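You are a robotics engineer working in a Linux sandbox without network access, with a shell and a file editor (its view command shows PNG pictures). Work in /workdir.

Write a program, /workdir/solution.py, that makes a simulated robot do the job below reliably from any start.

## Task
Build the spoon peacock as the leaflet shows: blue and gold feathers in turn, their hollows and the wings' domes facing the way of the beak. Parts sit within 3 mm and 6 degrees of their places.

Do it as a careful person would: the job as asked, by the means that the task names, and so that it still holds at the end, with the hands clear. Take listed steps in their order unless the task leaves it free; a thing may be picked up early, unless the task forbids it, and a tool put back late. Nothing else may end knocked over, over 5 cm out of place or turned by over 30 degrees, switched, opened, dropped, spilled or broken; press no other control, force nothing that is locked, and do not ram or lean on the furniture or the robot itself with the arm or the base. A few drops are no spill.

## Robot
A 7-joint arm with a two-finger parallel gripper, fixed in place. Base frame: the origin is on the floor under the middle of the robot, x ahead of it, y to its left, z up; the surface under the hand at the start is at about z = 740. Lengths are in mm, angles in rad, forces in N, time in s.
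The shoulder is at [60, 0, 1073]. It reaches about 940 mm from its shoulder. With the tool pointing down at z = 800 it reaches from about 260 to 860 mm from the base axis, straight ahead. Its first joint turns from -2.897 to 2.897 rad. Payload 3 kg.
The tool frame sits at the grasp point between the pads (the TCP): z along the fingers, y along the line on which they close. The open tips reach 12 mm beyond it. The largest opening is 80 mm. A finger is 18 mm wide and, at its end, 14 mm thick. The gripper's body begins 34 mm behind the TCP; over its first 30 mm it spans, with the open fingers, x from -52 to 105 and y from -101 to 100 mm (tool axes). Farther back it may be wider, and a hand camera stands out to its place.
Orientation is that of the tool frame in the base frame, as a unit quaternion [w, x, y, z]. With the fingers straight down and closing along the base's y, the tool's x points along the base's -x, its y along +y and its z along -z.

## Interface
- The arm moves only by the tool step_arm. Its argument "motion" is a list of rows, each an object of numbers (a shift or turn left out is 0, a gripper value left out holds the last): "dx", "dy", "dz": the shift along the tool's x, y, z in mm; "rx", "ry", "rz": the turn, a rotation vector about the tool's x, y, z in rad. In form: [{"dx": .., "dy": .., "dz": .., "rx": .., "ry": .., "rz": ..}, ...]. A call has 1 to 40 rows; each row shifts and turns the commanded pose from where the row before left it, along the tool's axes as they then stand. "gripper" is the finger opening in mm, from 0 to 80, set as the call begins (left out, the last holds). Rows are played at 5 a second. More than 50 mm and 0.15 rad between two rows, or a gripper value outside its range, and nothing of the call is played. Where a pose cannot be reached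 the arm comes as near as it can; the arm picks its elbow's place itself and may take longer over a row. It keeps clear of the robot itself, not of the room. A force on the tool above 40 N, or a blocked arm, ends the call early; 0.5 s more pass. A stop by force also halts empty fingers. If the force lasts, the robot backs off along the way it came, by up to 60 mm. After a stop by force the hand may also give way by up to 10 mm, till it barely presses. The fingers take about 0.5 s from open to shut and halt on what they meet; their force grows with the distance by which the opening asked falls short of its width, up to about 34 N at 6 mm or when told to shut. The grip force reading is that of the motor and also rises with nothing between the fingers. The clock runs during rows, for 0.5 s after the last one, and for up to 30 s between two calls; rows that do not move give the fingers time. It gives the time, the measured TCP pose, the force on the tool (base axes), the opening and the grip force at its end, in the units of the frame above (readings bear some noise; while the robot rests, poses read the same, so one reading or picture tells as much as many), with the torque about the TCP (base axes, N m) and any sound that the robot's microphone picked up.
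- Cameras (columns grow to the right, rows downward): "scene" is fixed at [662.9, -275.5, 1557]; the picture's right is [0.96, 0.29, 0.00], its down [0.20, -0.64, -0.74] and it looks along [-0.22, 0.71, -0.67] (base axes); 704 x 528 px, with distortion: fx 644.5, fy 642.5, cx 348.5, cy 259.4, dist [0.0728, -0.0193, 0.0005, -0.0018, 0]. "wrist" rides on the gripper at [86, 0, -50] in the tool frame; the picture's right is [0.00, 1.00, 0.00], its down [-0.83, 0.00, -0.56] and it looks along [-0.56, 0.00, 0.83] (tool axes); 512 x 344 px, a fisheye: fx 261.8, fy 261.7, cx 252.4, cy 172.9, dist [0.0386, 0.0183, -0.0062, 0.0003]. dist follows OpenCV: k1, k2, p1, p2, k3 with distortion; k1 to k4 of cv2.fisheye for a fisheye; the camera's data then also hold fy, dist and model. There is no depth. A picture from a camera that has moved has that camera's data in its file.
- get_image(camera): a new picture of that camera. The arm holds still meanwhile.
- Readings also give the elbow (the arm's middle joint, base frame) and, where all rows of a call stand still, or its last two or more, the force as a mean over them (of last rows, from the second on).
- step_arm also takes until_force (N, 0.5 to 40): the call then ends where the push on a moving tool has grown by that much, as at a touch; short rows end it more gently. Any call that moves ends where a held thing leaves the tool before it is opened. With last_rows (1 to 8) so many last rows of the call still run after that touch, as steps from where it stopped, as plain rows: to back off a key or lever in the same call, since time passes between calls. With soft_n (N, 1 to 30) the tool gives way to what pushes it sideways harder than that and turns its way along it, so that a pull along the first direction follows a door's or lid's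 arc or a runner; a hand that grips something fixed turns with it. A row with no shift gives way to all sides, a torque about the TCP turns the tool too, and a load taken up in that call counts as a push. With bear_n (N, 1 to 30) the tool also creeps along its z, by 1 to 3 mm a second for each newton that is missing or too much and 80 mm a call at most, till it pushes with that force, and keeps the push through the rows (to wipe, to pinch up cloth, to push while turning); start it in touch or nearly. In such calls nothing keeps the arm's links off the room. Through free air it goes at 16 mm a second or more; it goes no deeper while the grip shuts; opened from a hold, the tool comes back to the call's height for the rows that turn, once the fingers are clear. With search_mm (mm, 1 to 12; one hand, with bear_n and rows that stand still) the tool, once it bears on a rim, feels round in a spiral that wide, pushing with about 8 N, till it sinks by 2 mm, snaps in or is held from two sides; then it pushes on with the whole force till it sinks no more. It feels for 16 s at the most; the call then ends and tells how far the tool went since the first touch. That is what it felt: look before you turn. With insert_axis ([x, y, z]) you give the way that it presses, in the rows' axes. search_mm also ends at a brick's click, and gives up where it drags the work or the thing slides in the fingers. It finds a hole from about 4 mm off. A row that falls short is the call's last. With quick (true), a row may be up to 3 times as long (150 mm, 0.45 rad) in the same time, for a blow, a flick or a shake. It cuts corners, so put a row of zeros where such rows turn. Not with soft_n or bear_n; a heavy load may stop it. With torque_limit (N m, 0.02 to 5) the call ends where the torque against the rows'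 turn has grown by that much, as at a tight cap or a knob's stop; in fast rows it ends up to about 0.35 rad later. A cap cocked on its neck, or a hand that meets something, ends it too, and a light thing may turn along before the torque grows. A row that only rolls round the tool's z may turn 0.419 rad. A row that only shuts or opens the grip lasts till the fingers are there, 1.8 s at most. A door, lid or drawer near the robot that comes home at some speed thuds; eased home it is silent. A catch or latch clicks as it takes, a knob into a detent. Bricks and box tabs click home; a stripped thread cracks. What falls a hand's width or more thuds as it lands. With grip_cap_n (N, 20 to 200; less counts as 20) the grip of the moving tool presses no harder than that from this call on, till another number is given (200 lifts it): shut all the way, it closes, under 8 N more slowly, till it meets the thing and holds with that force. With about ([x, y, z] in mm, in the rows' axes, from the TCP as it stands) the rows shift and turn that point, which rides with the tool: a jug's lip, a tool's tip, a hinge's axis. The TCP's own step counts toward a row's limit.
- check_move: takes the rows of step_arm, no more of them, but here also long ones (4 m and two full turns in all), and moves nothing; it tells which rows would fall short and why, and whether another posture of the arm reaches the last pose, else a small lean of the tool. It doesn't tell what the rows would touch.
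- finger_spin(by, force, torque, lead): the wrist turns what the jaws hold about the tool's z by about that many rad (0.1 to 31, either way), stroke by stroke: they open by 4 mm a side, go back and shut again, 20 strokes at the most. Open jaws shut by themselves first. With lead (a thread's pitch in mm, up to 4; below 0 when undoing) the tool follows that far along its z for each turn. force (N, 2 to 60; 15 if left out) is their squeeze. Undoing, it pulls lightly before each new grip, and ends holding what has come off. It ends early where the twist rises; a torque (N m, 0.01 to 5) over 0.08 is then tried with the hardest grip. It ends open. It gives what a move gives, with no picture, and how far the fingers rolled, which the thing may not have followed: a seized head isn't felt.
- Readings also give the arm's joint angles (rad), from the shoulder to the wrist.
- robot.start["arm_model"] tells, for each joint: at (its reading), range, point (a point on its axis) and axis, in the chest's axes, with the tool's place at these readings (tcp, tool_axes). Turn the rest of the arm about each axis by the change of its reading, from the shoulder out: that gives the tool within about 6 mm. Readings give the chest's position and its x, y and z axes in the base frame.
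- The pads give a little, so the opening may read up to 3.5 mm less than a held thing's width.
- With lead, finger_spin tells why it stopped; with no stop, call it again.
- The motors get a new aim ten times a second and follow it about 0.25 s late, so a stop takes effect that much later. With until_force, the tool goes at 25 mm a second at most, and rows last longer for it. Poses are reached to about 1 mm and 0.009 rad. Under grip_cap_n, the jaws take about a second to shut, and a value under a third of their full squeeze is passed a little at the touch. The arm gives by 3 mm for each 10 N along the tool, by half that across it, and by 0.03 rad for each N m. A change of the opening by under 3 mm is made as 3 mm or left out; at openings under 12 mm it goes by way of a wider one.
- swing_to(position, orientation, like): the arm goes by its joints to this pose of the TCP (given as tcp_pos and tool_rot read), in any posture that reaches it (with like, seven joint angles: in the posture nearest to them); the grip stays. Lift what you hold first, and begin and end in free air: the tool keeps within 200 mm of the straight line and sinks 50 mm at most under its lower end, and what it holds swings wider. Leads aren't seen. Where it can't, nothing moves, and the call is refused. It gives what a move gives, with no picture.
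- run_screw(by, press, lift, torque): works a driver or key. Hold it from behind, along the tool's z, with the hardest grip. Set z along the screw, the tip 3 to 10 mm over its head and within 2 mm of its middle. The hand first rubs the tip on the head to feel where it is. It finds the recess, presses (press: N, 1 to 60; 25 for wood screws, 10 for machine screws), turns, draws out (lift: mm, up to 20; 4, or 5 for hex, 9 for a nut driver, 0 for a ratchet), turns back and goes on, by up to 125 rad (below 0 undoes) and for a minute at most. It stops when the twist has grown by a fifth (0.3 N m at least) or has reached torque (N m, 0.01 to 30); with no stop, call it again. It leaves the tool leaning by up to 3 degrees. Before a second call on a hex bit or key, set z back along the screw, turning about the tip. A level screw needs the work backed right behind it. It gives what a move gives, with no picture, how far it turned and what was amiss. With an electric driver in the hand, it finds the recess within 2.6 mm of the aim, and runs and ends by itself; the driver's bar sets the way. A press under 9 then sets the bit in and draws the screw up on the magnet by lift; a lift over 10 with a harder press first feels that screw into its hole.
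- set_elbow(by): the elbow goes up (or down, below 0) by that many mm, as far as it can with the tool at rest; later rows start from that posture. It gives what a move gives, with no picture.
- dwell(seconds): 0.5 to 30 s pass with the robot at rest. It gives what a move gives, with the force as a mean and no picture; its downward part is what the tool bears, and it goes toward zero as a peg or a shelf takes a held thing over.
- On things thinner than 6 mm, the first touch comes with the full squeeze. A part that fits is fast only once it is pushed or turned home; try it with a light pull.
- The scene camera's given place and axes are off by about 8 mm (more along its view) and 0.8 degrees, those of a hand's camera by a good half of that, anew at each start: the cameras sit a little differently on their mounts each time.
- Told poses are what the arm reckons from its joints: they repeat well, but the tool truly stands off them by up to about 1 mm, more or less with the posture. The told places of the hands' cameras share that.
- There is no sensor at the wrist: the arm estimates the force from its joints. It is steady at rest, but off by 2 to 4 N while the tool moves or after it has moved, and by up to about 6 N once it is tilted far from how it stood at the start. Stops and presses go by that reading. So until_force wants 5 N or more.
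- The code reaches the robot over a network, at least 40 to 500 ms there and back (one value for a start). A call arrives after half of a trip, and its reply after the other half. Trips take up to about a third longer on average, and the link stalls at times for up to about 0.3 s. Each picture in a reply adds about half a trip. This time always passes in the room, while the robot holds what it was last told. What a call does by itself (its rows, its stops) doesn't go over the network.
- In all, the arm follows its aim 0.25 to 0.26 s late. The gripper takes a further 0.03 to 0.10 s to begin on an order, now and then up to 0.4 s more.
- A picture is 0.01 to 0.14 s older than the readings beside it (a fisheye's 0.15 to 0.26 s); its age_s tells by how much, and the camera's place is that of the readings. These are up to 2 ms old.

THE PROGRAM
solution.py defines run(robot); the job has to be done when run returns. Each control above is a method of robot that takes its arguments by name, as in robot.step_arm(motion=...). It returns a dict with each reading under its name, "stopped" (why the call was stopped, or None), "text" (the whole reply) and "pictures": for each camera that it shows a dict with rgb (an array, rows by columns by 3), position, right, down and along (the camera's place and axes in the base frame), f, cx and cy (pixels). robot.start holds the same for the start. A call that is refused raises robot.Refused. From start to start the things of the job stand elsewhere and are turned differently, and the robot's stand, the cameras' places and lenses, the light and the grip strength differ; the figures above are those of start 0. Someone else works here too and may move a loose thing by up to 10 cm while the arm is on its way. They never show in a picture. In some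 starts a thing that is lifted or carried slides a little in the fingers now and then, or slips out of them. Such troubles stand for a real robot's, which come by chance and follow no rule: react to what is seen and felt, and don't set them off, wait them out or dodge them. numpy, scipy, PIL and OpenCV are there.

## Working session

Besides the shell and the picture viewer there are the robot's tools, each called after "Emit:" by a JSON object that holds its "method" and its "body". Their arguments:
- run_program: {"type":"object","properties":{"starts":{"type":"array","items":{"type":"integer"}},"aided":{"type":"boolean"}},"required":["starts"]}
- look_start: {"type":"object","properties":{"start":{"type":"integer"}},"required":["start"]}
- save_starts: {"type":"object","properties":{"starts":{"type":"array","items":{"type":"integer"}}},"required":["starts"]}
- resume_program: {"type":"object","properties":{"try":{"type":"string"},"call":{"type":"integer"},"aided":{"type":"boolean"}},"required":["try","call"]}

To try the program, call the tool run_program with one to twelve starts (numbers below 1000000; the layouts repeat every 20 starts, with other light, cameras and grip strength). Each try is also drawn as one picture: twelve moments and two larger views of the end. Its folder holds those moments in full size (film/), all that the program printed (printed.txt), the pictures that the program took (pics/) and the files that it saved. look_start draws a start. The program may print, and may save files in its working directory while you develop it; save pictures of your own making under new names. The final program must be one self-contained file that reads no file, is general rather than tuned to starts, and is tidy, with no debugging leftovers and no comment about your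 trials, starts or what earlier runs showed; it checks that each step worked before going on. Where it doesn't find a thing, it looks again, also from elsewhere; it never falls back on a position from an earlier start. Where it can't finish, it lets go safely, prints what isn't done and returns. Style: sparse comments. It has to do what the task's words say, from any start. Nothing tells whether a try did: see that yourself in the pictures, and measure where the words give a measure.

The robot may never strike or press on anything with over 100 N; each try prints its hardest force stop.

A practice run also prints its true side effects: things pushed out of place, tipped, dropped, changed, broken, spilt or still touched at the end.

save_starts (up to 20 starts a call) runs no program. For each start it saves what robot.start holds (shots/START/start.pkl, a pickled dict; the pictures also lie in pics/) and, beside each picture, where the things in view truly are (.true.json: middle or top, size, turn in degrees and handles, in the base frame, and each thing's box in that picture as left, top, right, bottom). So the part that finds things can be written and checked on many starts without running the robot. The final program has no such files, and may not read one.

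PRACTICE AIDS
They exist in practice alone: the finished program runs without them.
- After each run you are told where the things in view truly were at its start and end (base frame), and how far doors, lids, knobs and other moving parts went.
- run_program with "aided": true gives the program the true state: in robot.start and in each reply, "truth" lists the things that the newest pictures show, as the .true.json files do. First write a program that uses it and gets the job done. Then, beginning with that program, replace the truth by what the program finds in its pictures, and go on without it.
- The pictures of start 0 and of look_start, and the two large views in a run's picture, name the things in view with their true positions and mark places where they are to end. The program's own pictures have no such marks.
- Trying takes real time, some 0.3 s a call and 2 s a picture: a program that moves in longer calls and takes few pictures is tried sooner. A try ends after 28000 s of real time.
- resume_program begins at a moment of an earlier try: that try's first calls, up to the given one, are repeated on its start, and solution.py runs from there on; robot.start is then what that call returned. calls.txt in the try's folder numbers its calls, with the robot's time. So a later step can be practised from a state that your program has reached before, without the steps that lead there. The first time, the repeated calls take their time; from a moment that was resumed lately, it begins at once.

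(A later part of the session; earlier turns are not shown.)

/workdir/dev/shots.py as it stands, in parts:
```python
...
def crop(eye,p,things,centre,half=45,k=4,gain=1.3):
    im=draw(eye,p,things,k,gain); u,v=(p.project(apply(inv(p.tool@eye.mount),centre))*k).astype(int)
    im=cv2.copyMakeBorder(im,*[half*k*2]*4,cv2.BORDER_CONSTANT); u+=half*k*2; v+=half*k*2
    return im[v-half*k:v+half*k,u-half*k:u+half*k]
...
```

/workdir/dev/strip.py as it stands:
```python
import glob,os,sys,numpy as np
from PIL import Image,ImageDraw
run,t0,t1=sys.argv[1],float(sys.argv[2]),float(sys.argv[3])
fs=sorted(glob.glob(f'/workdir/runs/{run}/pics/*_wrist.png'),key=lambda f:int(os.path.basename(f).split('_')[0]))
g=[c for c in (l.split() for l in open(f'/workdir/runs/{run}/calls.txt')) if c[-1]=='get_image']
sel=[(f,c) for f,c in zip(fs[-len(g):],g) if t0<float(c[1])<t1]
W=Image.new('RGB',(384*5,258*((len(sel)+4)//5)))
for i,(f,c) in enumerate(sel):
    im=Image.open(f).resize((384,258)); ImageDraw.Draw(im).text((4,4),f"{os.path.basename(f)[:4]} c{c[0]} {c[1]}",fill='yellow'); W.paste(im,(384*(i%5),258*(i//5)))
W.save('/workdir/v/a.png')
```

View /workdir/runs/040_start516/film.png

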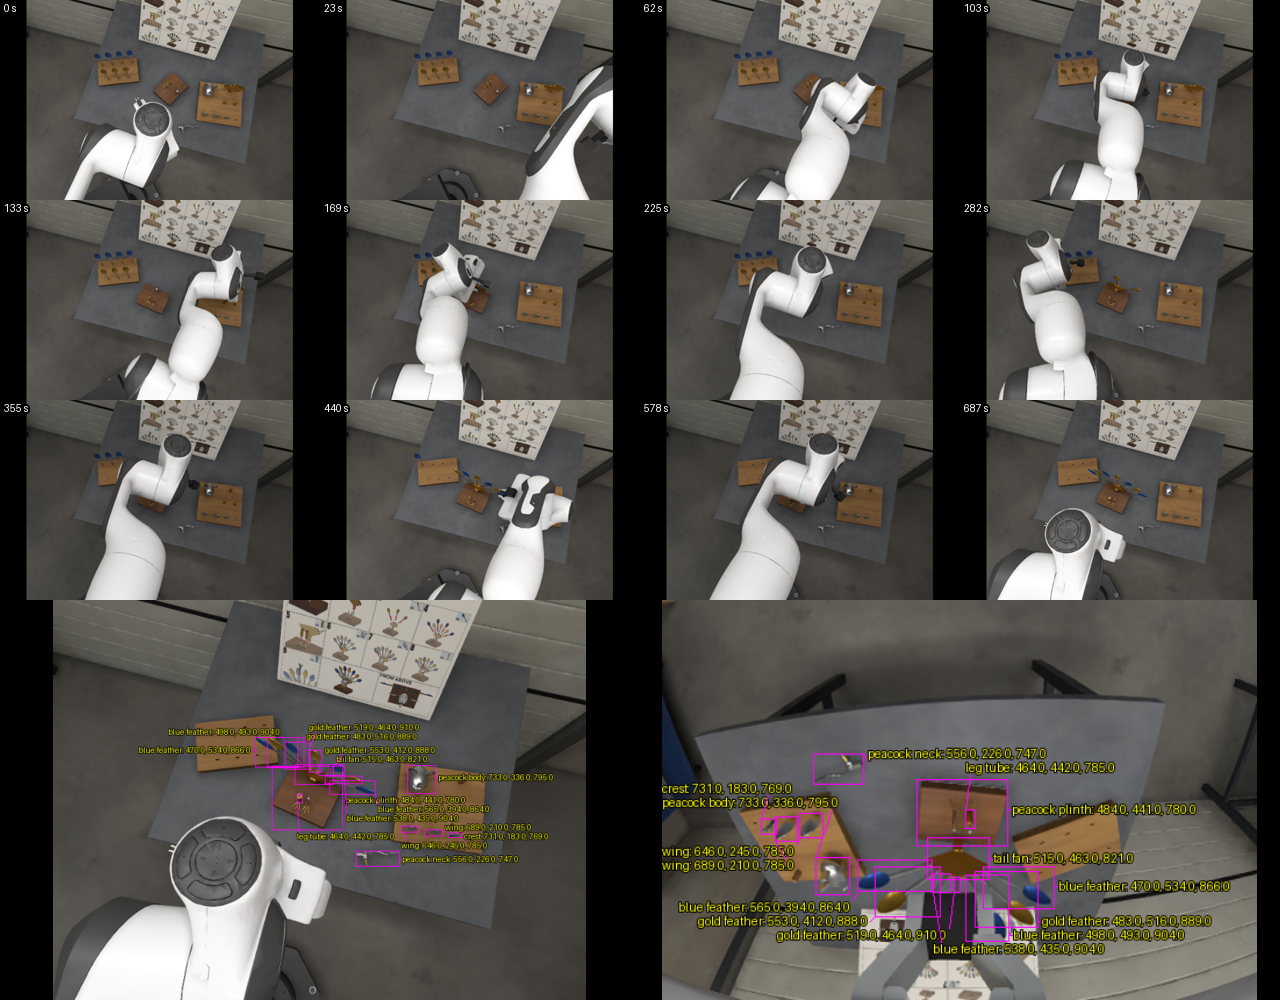

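```bash
cd /workdir; tail -42 runs/040_start516/calls.txt | cut -c1-150; python dev/strip.py 040_start516 590 690; cp v/a.png v/a516.png; head -5 runs/040_start519/calls.txt
```

```text
311 550.2 s step_arm
312 551.6 s step_arm
313 553.4 s step_arm
314 553.5 s get_image
315 558.9 s step_arm
316 561.6 s step_arm
317 561.8 s get_image
318 564.9 s step_arm
319 565.1 s get_image
320 569.8 s step_arm
321 570.0 s get_image
322 574.7 s step_arm
323 574.9 s get_image
324 578.0 s step_arm
325 578.2 s get_image
326 584.7 s step_arm
327 584.9 s get_image
328 591.3 s step_arm
329 591.5 s get_image
330 595.2 s step_arm
331 595.4 s get_image
332 600.5 s step_arm
333 600.7 s get_image
334 612.9 s step_arm
335 613.1 s get_image
336 616.2 s step_arm
337 616.4 s get_image
338 621.1 s step_arm
339 621.3 s get_image
340 628.9 s step_arm
341 629.0 s get_image
342 632.1 s step_arm
343 632.3 s get_image
344 637.2 s step_arm
345 637.5 s get_image
346 645.5 s step_arm
347 645.7 s get_image
348 648.8 s step_arm
349 649.0 s get_image
350 654.1 s step_arm
351 654.3 s get_image
352 687.1 s step_arm
1 2.3 s step_arm
2 4.0 s step_arm
3 4.2 s get_image
4 6.7 s step_arm
5 6.9 s get_image
```

View /workdir/v/a516.png

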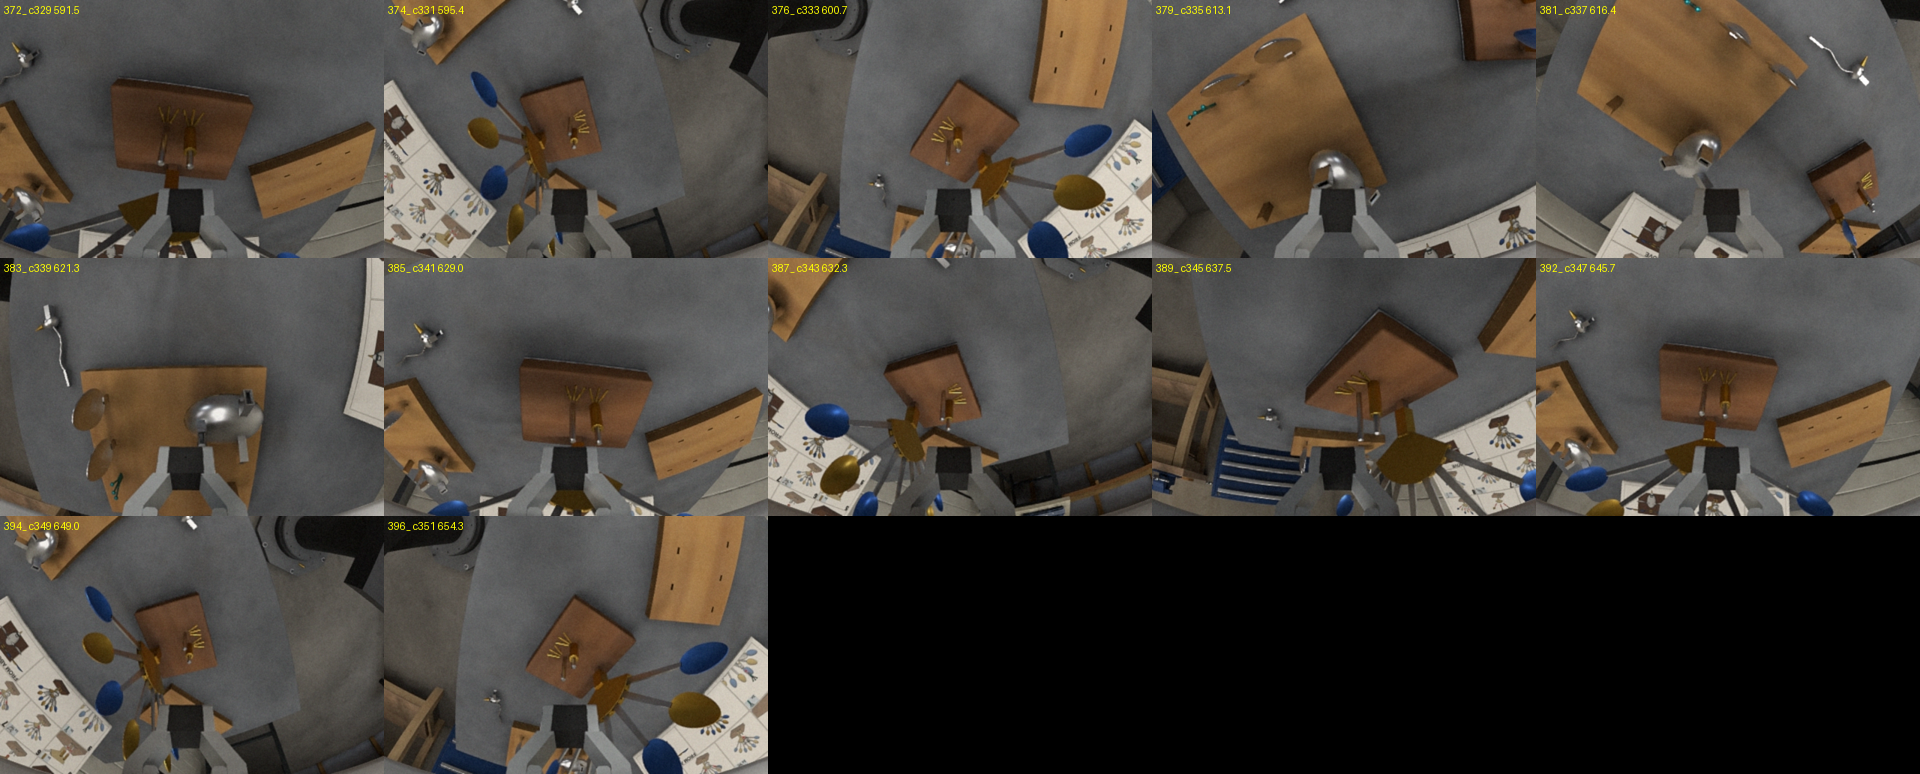

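View /workdir/runs/040_start519/film.png

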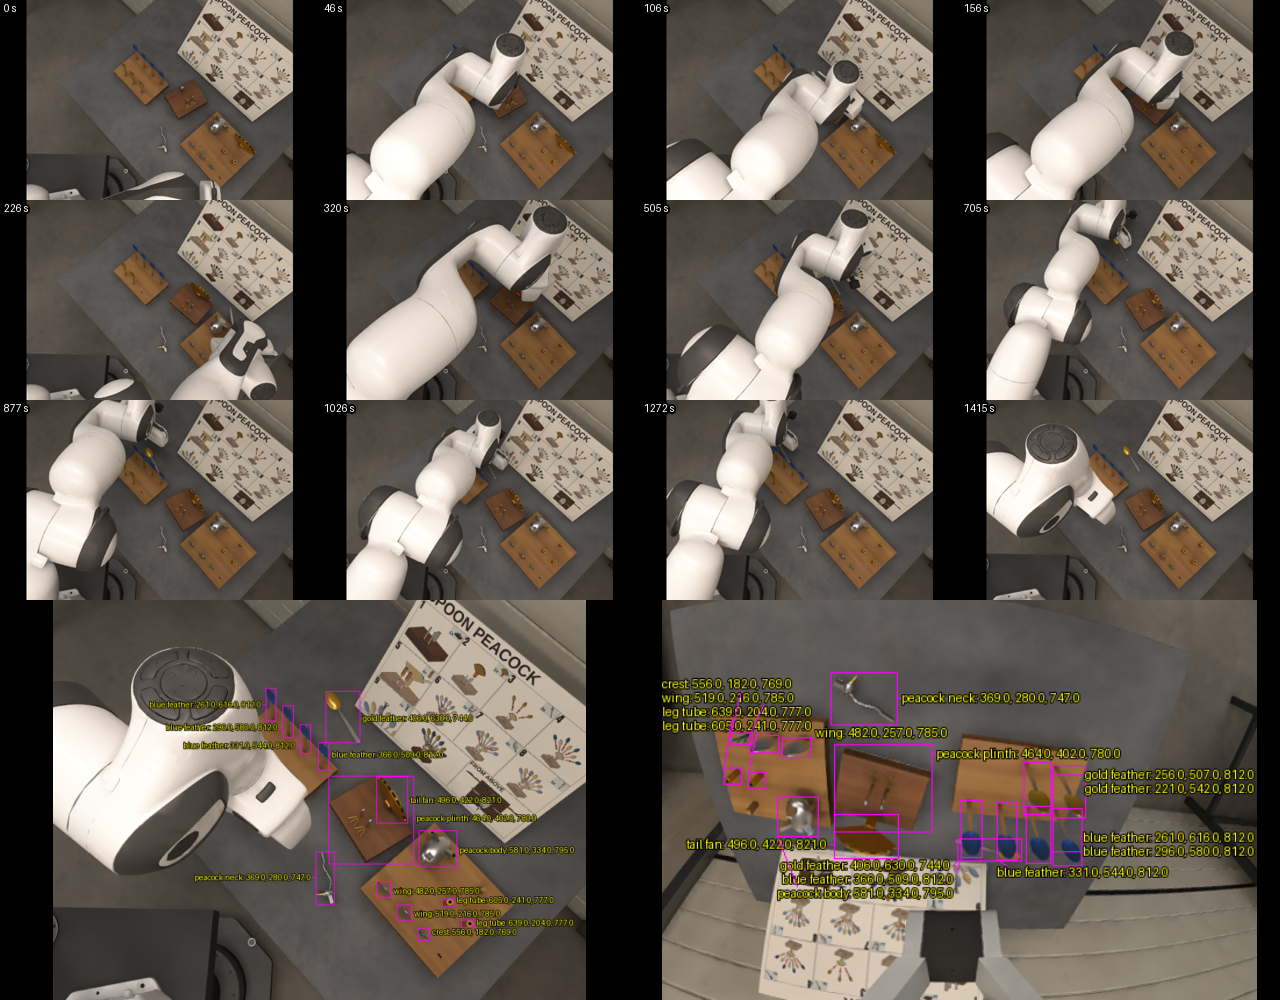

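```bash
cd /workdir; python dev/strip.py 040_start516 455 590; cp v/a.png v/a516.png; python -c "
from PIL import Image; print(Image.open('v/a.png').size)"; ls runs/040_start516/film; ls runs/040_start516/pics | tail -8; cat src/e_survey.py
```

```text
(1920, 1548)
00_0s.png
01_23s.png
02_62s.png
03_103s.png
04_133s.png
05_169s.png
06_225s.png
07_282s.png
08_355s.png
09_440s.png
10_578s.png
11_687s.png
389_wrist.json
389_wrist.png
392_wrist.json
392_wrist.png
394_wrist.json
394_wrist.png
396_wrist.json
396_wrist.png


# ---------------------------------------------------------------- finding things on the table

def level(reach, angle, sag=0.0):
    """Slack of a thing that stands on the table."""
    return (reach, reach, sag, sag / 5, sag / 5, angle), EYE


class Finder:
    """Lays pictures onto a level plane and matches templates there."""

    def __init__(self, eye, centre):
        self.eye, self.centre = eye, np.array(centre[:2])

    def plane(self, pictures, height, cell, feature):
        """A feature of the log colours over the plane, as the mean of the pictures that show each place."""
        steps = np.arange(-720, 721, cell)
        x, y = np.meshgrid(self.centre[0] + steps, self.centre[1] + steps)
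        grid = np.dstack([x, y, np.full(x.shape, self.eye.room.table + height)])
        middle = np.linalg.norm(grid[..., :2] - self.centre, axis=2) < 300
        total, weight = np.zeros(x.shape), np.zeros(x.shape)
        for picture in pictures:
            points = apply(inv(picture.tool @ self.eye.mount), grid)
            pixels = picture.project(points)
            colours = np.log(sample(cv2.GaussianBlur(picture.rgb, (0, 0), cell / 4), pixels) + 8)
            free = sample(self.eye.cover(picture, self.eye.room.things), pixels, cv2.INTER_NEAREST) == 0
            free &= picture.inside(pixels)
            if (free & middle).any():
                share = free / (points ** 2).sum(2) ** 2
                total += share * feature(colours, colours[free & middle])
                weight += share
        return grid, (total / np.maximum(weight, 1e-20)).astype(np.float32)

    @staticmethod
    def match(grid, feature, templates, count, allowed=True):
        """The best places for the templates: merit, place and which template."""
        best, which = np.full(feature.shape, -np.inf), np.zeros(feature.shape, int)
        for index, template in enumerate(templates):
            answer = cv2.filter2D(feature, -1, template.astype(np.float32))
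            which[answer > best], best = index, np.maximum(best, answer)
        best = np.where(allowed, best, -np.inf)
        for _ in range(count):
            at = np.unravel_index(best.argmax(), best.shape)
            yield best[at], grid[at], which[at]
            best[np.linalg.norm(grid - grid[at], axis=2) < 50] = -np.inf

    def boards(self, pictures, thing, centre, reach):
        """Likely poses of a wooden board within reach of the centre, by its warm colour."""
        def warmth(colours, usual):
            return np.clip((colours @ (1, 0, -1) - np.quantile(usual @ (1, 0, -1), 0.3)) / 0.3 - 0.6, 0, 1)

        width, depth, height = thing.shape.corners[:8].max(0)
        x, y = np.abs(np.meshgrid(*[np.arange(-190, 191, 5)] * 2))
        inside = (x < width) & (y < depth)
        ring = (x < width + 30) & (y < depth + 30) & ~inside
        template, middle = inside / inside.sum() - 0.6 * ring / ring.sum(), (len(inside) - 1) / 2
        turned = (cv2.warpAffine(template, cv2.getRotationMatrix2D((middle, middle), -yaw, 1), template.shape)
                  for yaw in range(0, 180, 3))
        grid, feature = self.plane(pictures, height, 5, warmth)
        found = self.match(grid, feature, turned, 2, np.linalg.norm(grid[..., :2] - centre, axis=2) < reach)
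        return [(merit, shift(*place[:2], self.eye.room.table) @ rz(3 * index + angle))
                for merit, place, index in found for angle in range(0, 360, 90 if width - depth < 10 else 180)]

    def sheet(self, pictures):
        """The likeliest pose of the leaflet: white on its face, and not white beside it."""
        x, y = np.reshape(np.meshgrid((-245, -195, -100, 0, 100, 195, 245), (-25, 12, 70, 150, 280)), (2, -1))
        probes = np.c_[x, np.where(y > 0, y / 2, y), np.maximum(y, 0) * 0.866]
        signs = np.where((abs(x) < 210) & (y > 0), 1, -1)
        maps = []
        for picture in pictures:
            light = cv2.morphologyEx(cv2.blur(picture.rgb.min(2), (3, 3)), cv2.MORPH_CLOSE, np.ones((9, 9)))
            white = np.clip(4 * np.log((light + 1) / (1.6 * np.quantile(light, 0.4) + 1)), -1, 1).astype(np.float32)
            maps.append(cv2.GaussianBlur(white * (self.eye.cover(picture, self.eye.room.things) == 0), (0, 0), 2))
        random, elite = np.random.default_rng(0), np.array([[*1.3 * self.centre, bearing(self.centre) - 90]])
        for count, spread in ((12000, 200), (3000, 50), (1500, 20), (1000, 8), (1000, 3)):
            tries = elite[random.integers(len(elite), size=count)] + spread * random.normal(size=(count, 3)) / (1, 1, 8)
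            turns = Rotation.from_euler("z", tries[:, 2:], degrees=True).as_matrix()
            points = probes @ turns.transpose(0, 2, 1) + (tries * (1, 1, 0) + (0, 0, self.eye.room.table))[:, None]
            merit = sum(sample(white, p.project(apply(inv(p.tool @ self.eye.mount), points))) @ signs
                        for p, white in zip(pictures, maps))
            elite = tries[np.argsort(-merit)[:count // 100]]
        return [(1, shift(x, y, self.eye.room.table) @ rz(yaw)) for x, y, yaw in elite[:3]]

    @staticmethod
    def odd(colours, window):
        return colours - cv2.medianBlur((colours * 45).astype(np.uint8), window) / 45

    def specks(self, pictures):
        """Places of small golden spots on the table."""
        def gold(colours, _):
            return np.clip(self.odd(colours, 17) @ (0.7, 0.3, -1), 0, 0.5)

        radius = np.hypot(*np.mgrid[-12:13, -12:13])
        template = (radius < 2.5) / (radius < 2.5).sum() - 3 * (radius > 5) / (radius > 5).sum()
        found = list(self.match(*self.plane(pictures, 4, 2.5, gold), [template], 4))
        return [place for merit, place, _ in found if merit > 0.4 * found[0][0]]

    def oddness(self, picture, grid, cell, width):
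        """For the table and each board: its height, and maps of where it shows and how odd it looks there."""
        points, window = apply(inv(picture.tool @ self.eye.mount), grid), 2 * int(width / cell) + 1
        pixels = picture.project(points)
        colours = np.log(sample(cv2.GaussianBlur(picture.rgb, (0, 0), cell / 4), pixels) + 8)
        shown = picture.inside(pixels)
        shown[shown] = ~self.eye.hidden(picture, apply(inv(picture.tool @ self.eye.mount), grid[shown] + (0, 0, 1.5)))
        for ground in np.unique(grid[..., 2]):
            free = cv2.erode((shown & (grid[..., 2] == ground)).astype(np.float32), np.ones((5, 5)))
            blurred = [cv2.blur(layer, (window, window)) for layer in (colours * free[..., None], free + 1e-6)]
            odd = self.odd(np.where(free[..., None], colours, blurred[0] / blurred[1][..., None]), window)
            odd = np.hypot(odd.mean(2) / 0.35, (odd[..., 0] - odd[..., 2]) / 0.25).clip(0, 1) ** 2
            yield ground, (np.dstack([free, free * odd]) * 1e5 / (points ** 2).sum(2, keepdims=True)).astype(np.float32)

    def strays(self, pictures, thing, rests, spot, reach, cell):
        """Likely poses of a small thing that lies within reach of the spot, in one of its resting poses."""
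        steps = np.arange(-reach - 90, reach + 90, cell)
        grid = np.dstack(np.meshgrid(spot[0] + steps, spot[1] + steps, [0.0]))
        grid[..., 2] = self.eye.room.ground(grid)
        width = 100 if thing.name in ("fan", "body") else 55
        maps = [((p.tool @ self.eye.mount)[:3, 3], *layer) for p in pictures for layer in self.oddness(p, grid, cell, width)]
        near = (np.abs(grid - spot)[..., :2].max(2) < reach) & (np.hypot(grid[..., 0], grid[..., 1]) > 230)
        found, likely = [], np.clip(1.2 - self.eye.room.outside(grid) / 350, 0.1, 1) if reach > 100 else 1
        for rest in rests:
            poses, templates = zip(*(self.template(thing.shape, rz(yaw) @ rest, cell) for yaw in range(0, 360, 6)))
            for bed in np.unique(grid[near, 2]):
                plane = grid * (1, 1, 0) + (0, 0, bed + np.ptp(apply(rest, thing.shape.corners)[:, 2]) / 2)
                total = 0
                for eye, ground, layer in maps:
                    behind = eye + (plane - eye) * (eye[2] - ground) / (eye[2] - plane[0, 0, 2])
                    total += sample(layer, (behind - grid[0, 0])[..., :2] / cell)
                allowed = near & (cv2.dilate(np.uint8(grid[..., 2] == bed), np.ones((int(30 / cell),) * 2)) > 0)
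                matches = self.match(plane, likely * total[..., 1] / (total[..., 0] + 0.01), templates, reach // 25, allowed)
                found += [(merit, shift(*place) @ poses[index]) for merit, place, index in matches]
        return sorted(found, key=lambda item: -item[0])

    @staticmethod
    def template(shape, pose, cell):
        """The pose about its middle, and how it looks from above: a core with a halo."""
        points, half = apply(pose, shape.points), int(85 / cell)
        middle = (points.min(0) + points.max(0)) / 2
        mask = np.zeros((2 * half + 1,) * 2, np.uint8)
        for index in range(len(shape.faces)):
            corners = ((points - middle)[shape.owner == index, :2] / cell + half) * 8
            cv2.fillConvexPoly(mask, cv2.convexHull(corners.astype(np.int32)), 255, cv2.LINE_AA, 3)
        core = cv2.GaussianBlur(mask / 255, (0, 0), 0.7) ** 2
        halo = cv2.GaussianBlur(mask / 255, (0, 0), 9 / cell) * (cv2.dilate(mask, np.ones((5, 5))) == 0)
        return shift(*-middle) @ pose, core / core.sum() - halo / halo.sum()
```

View /workdir/v/a516.png

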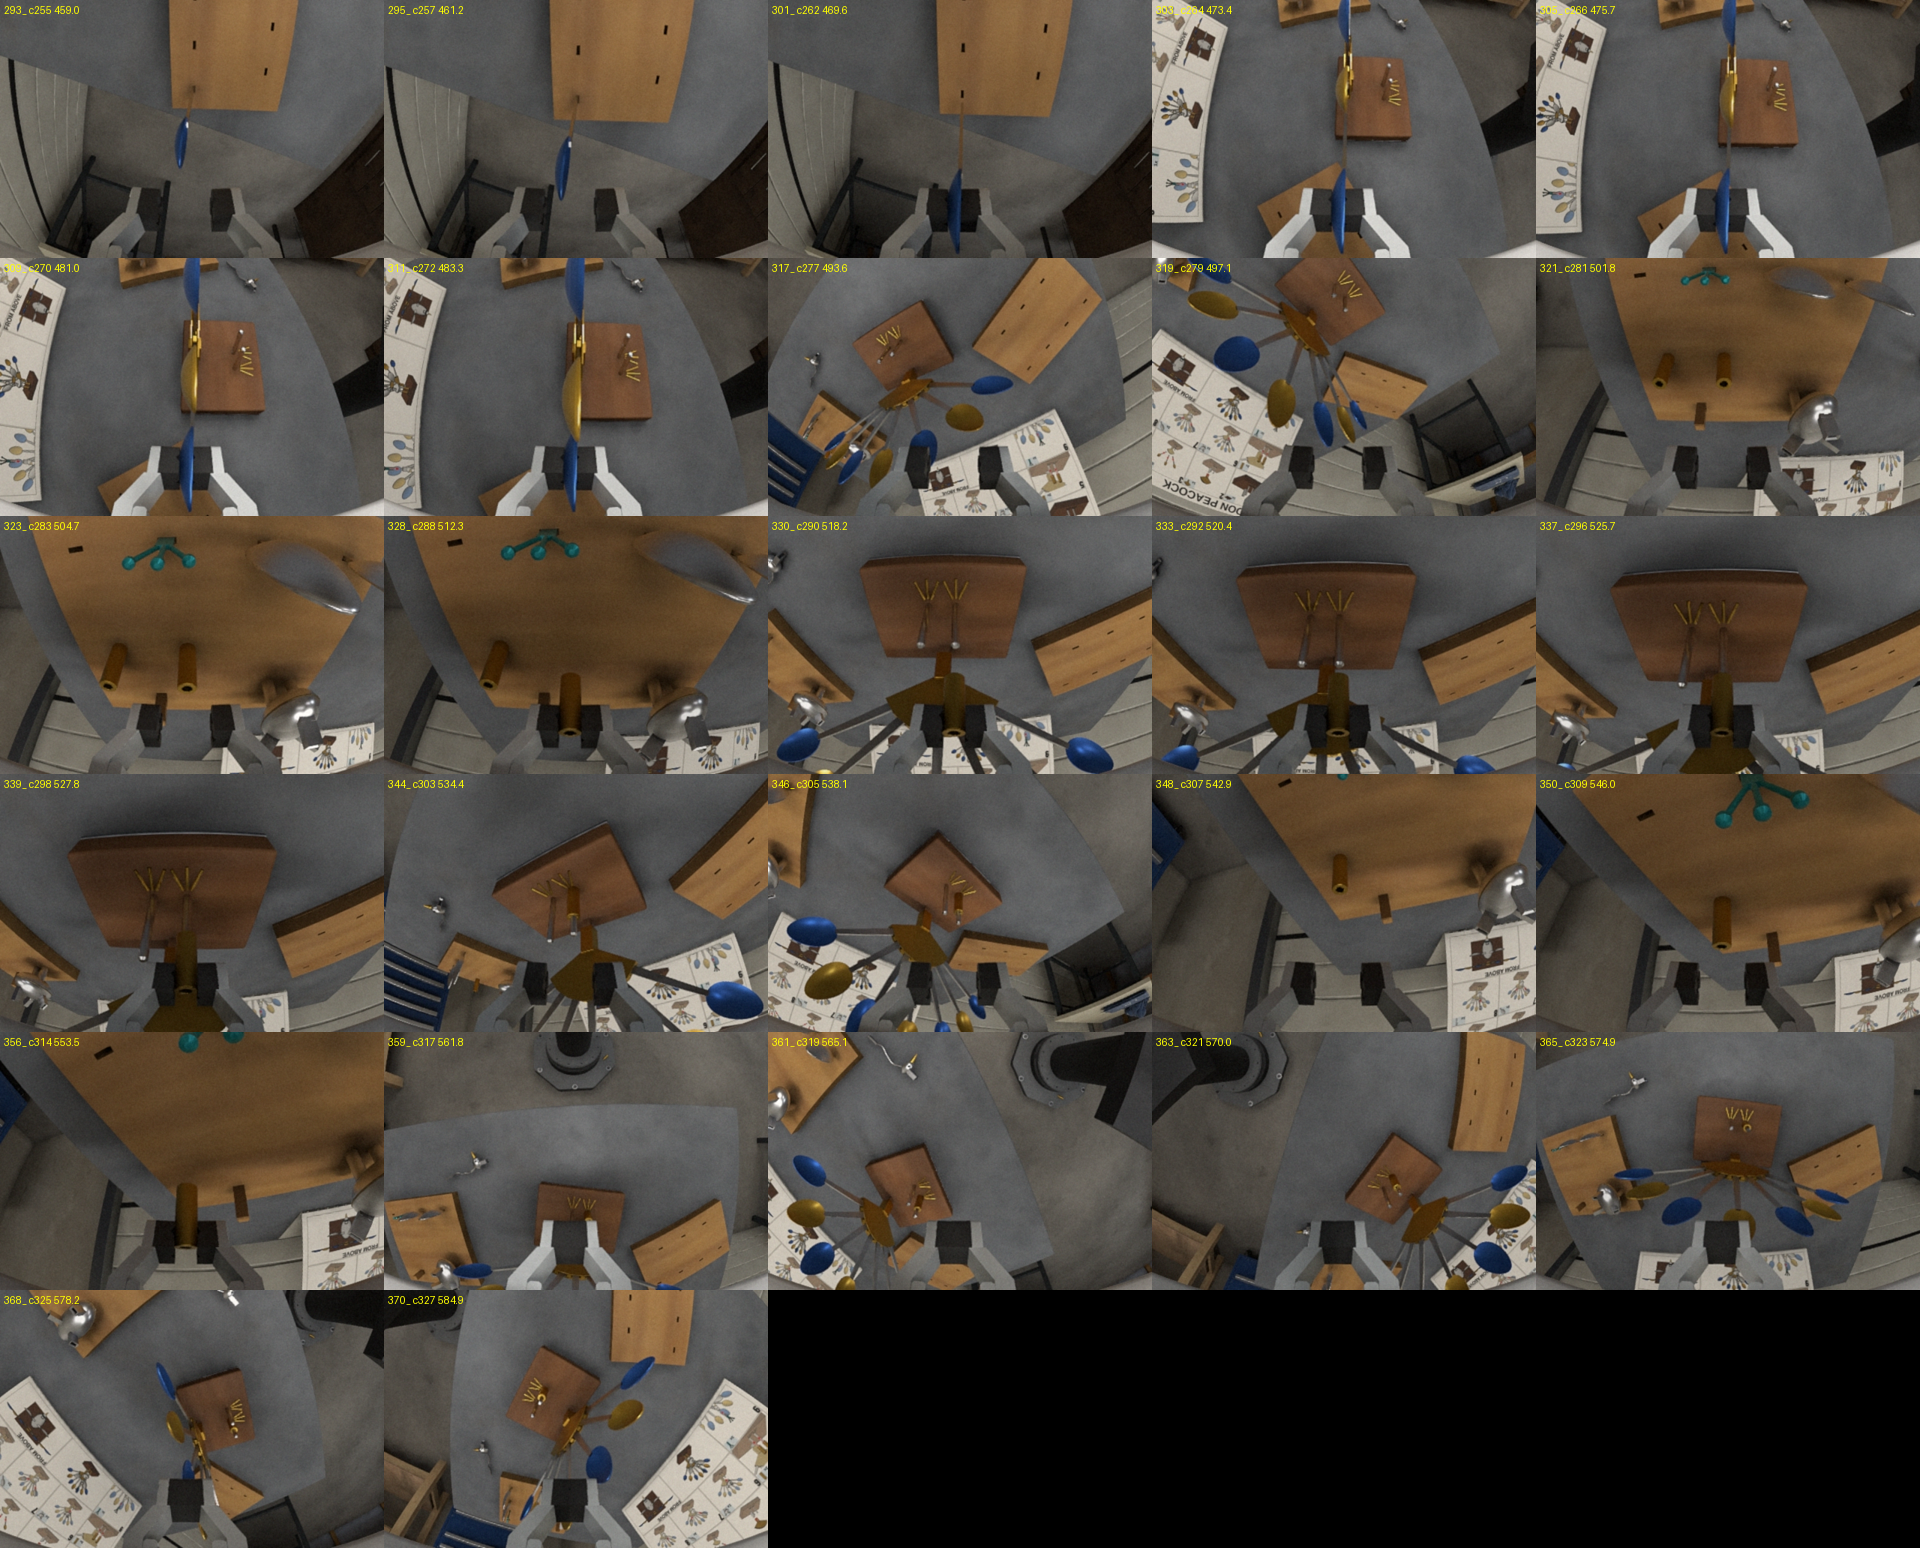

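```bash
cd /workdir; python - <<'E'
from PIL import Image
d='runs/040_start516/film/'
a=[Image.open(d+n) for n in ('10_578s.png','11_687s.png')]
print(a[0].size)
W=Image.new('RGB',(2000,1000))
for i,im in enumerate(a): W.paste(im.crop((110,0,660,550)).resize((1000,1000),Image.BICUBIC),(1000*i,0))
W.save('v/b.png')
E
python dev/strip.py 040_start519 225 560; cp v/a.png v/a519.png; cat runs/040_start516/printed.txt | head -5
```

```text
(640, 400)
the tube slipped out of the fingers
the tube lies out of the hand's reach
the tube lies out of the hand's reach
the tube lies out of the hand's reach
the tube lies out of the hand's reach
```

View /workdir/v/b.png

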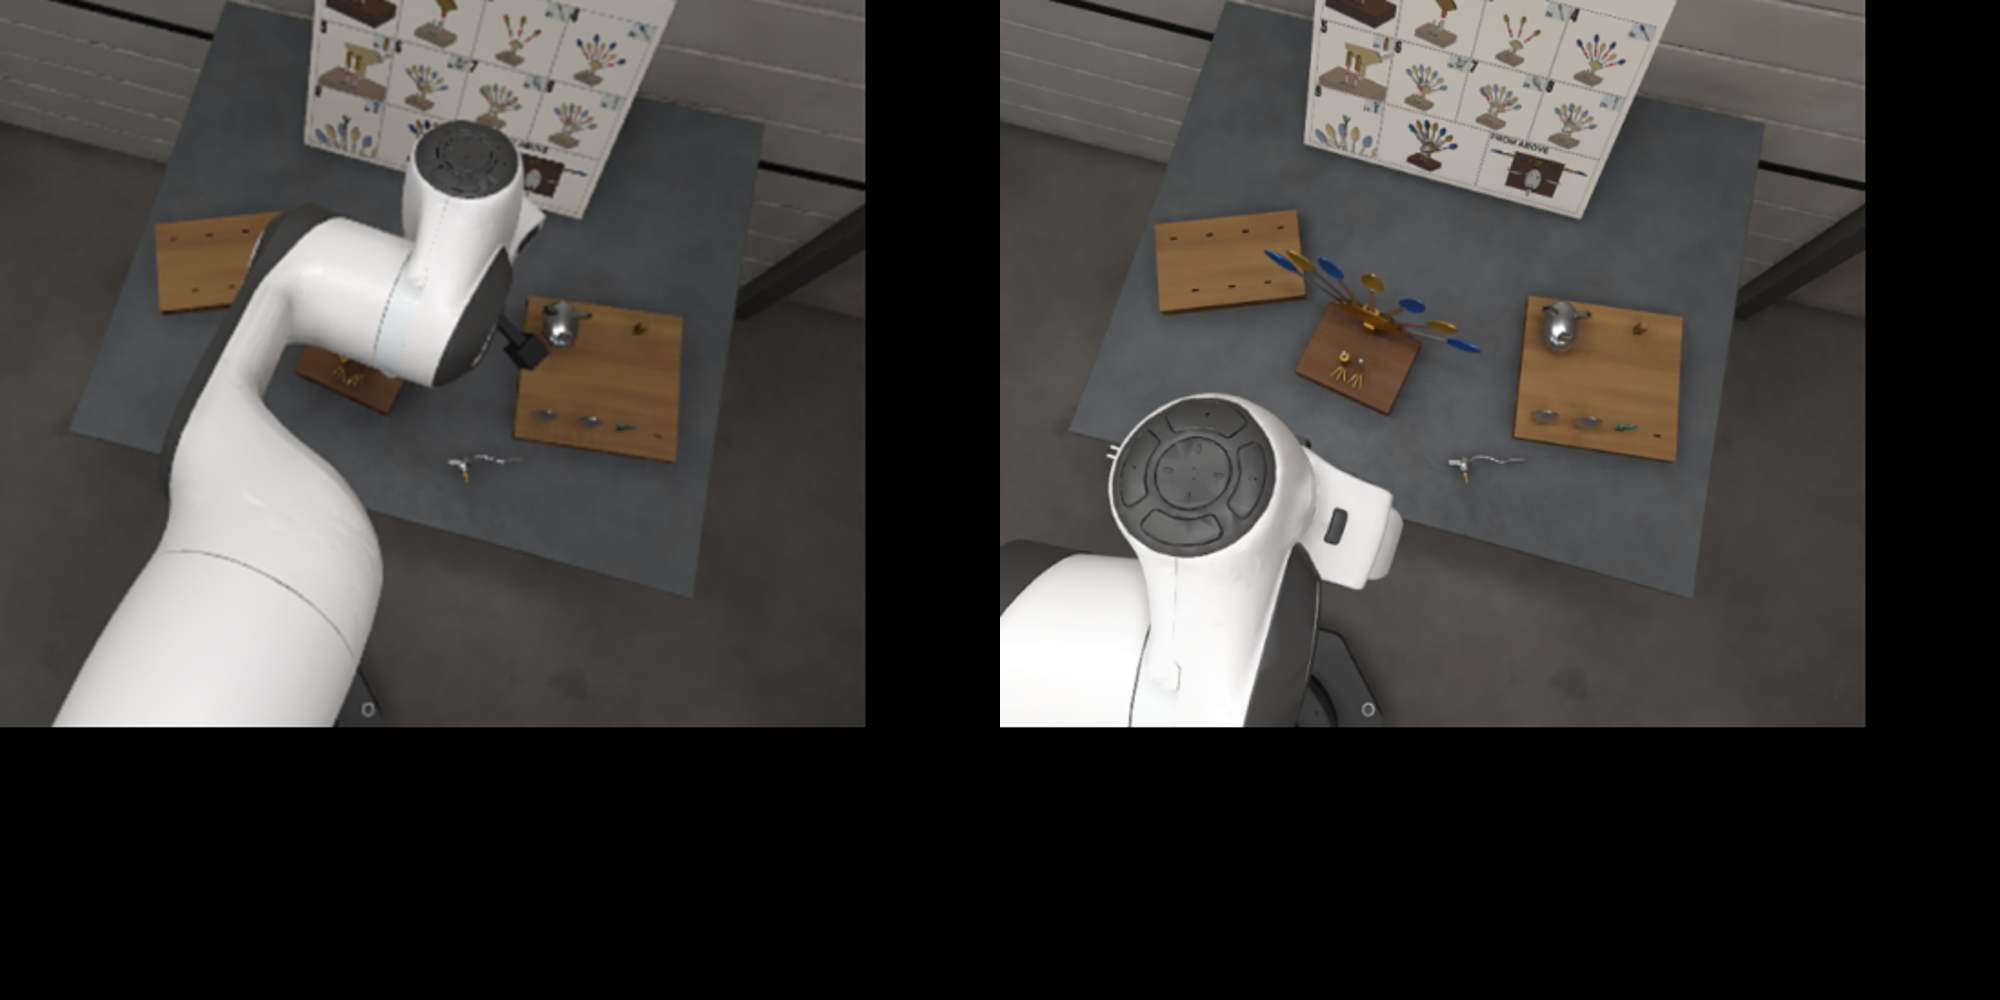

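```bash
cd /workdir; cat > dev/strip2.py <<'E'
import glob,os,sys,numpy as np
from PIL import Image,ImageDraw
run,t0,t1,step=sys.argv[1],float(sys.argv[2]),float(sys.argv[3]),int(sys.argv[4])
fs=sorted(glob.glob(f'/workdir/runs/{run}/pics/*_wrist.png'),key=lambda f:int(os.path.basename(f).split('_')[0]))
g=[c for c in (l.split() for l in open(f'/workdir/runs/{run}/calls.txt')) if c[-1]=='get_image']
sel=[(f,c) for f,c in zip(fs[-len(g):],g) if t0<float(c[1])<t1][::step]
w,h,n=250,168,8
W=Image.new('RGB',(w*n,h*((len(sel)+n-1)//n)))
for i,(f,c) in enumerate(sel):
    im=Image.open(f).resize((w,h)); ImageDraw.Draw(im).text((4,4),f"{os.path.basename(f)[:4]} c{c[0]} {c[1]}",fill='yellow'); W.paste(im,(w*(i%n),h*(i//n)))
W.save('/workdir/v/a.png'); print(len(sel))
E
python dev/strip2.py 040_start519 190 760 1; cp v/a.png v/a519.png; python dev/strip2.py 040_start519 760 1420 1; cp v/a.png v/b519.png
```

```text
76
44
```

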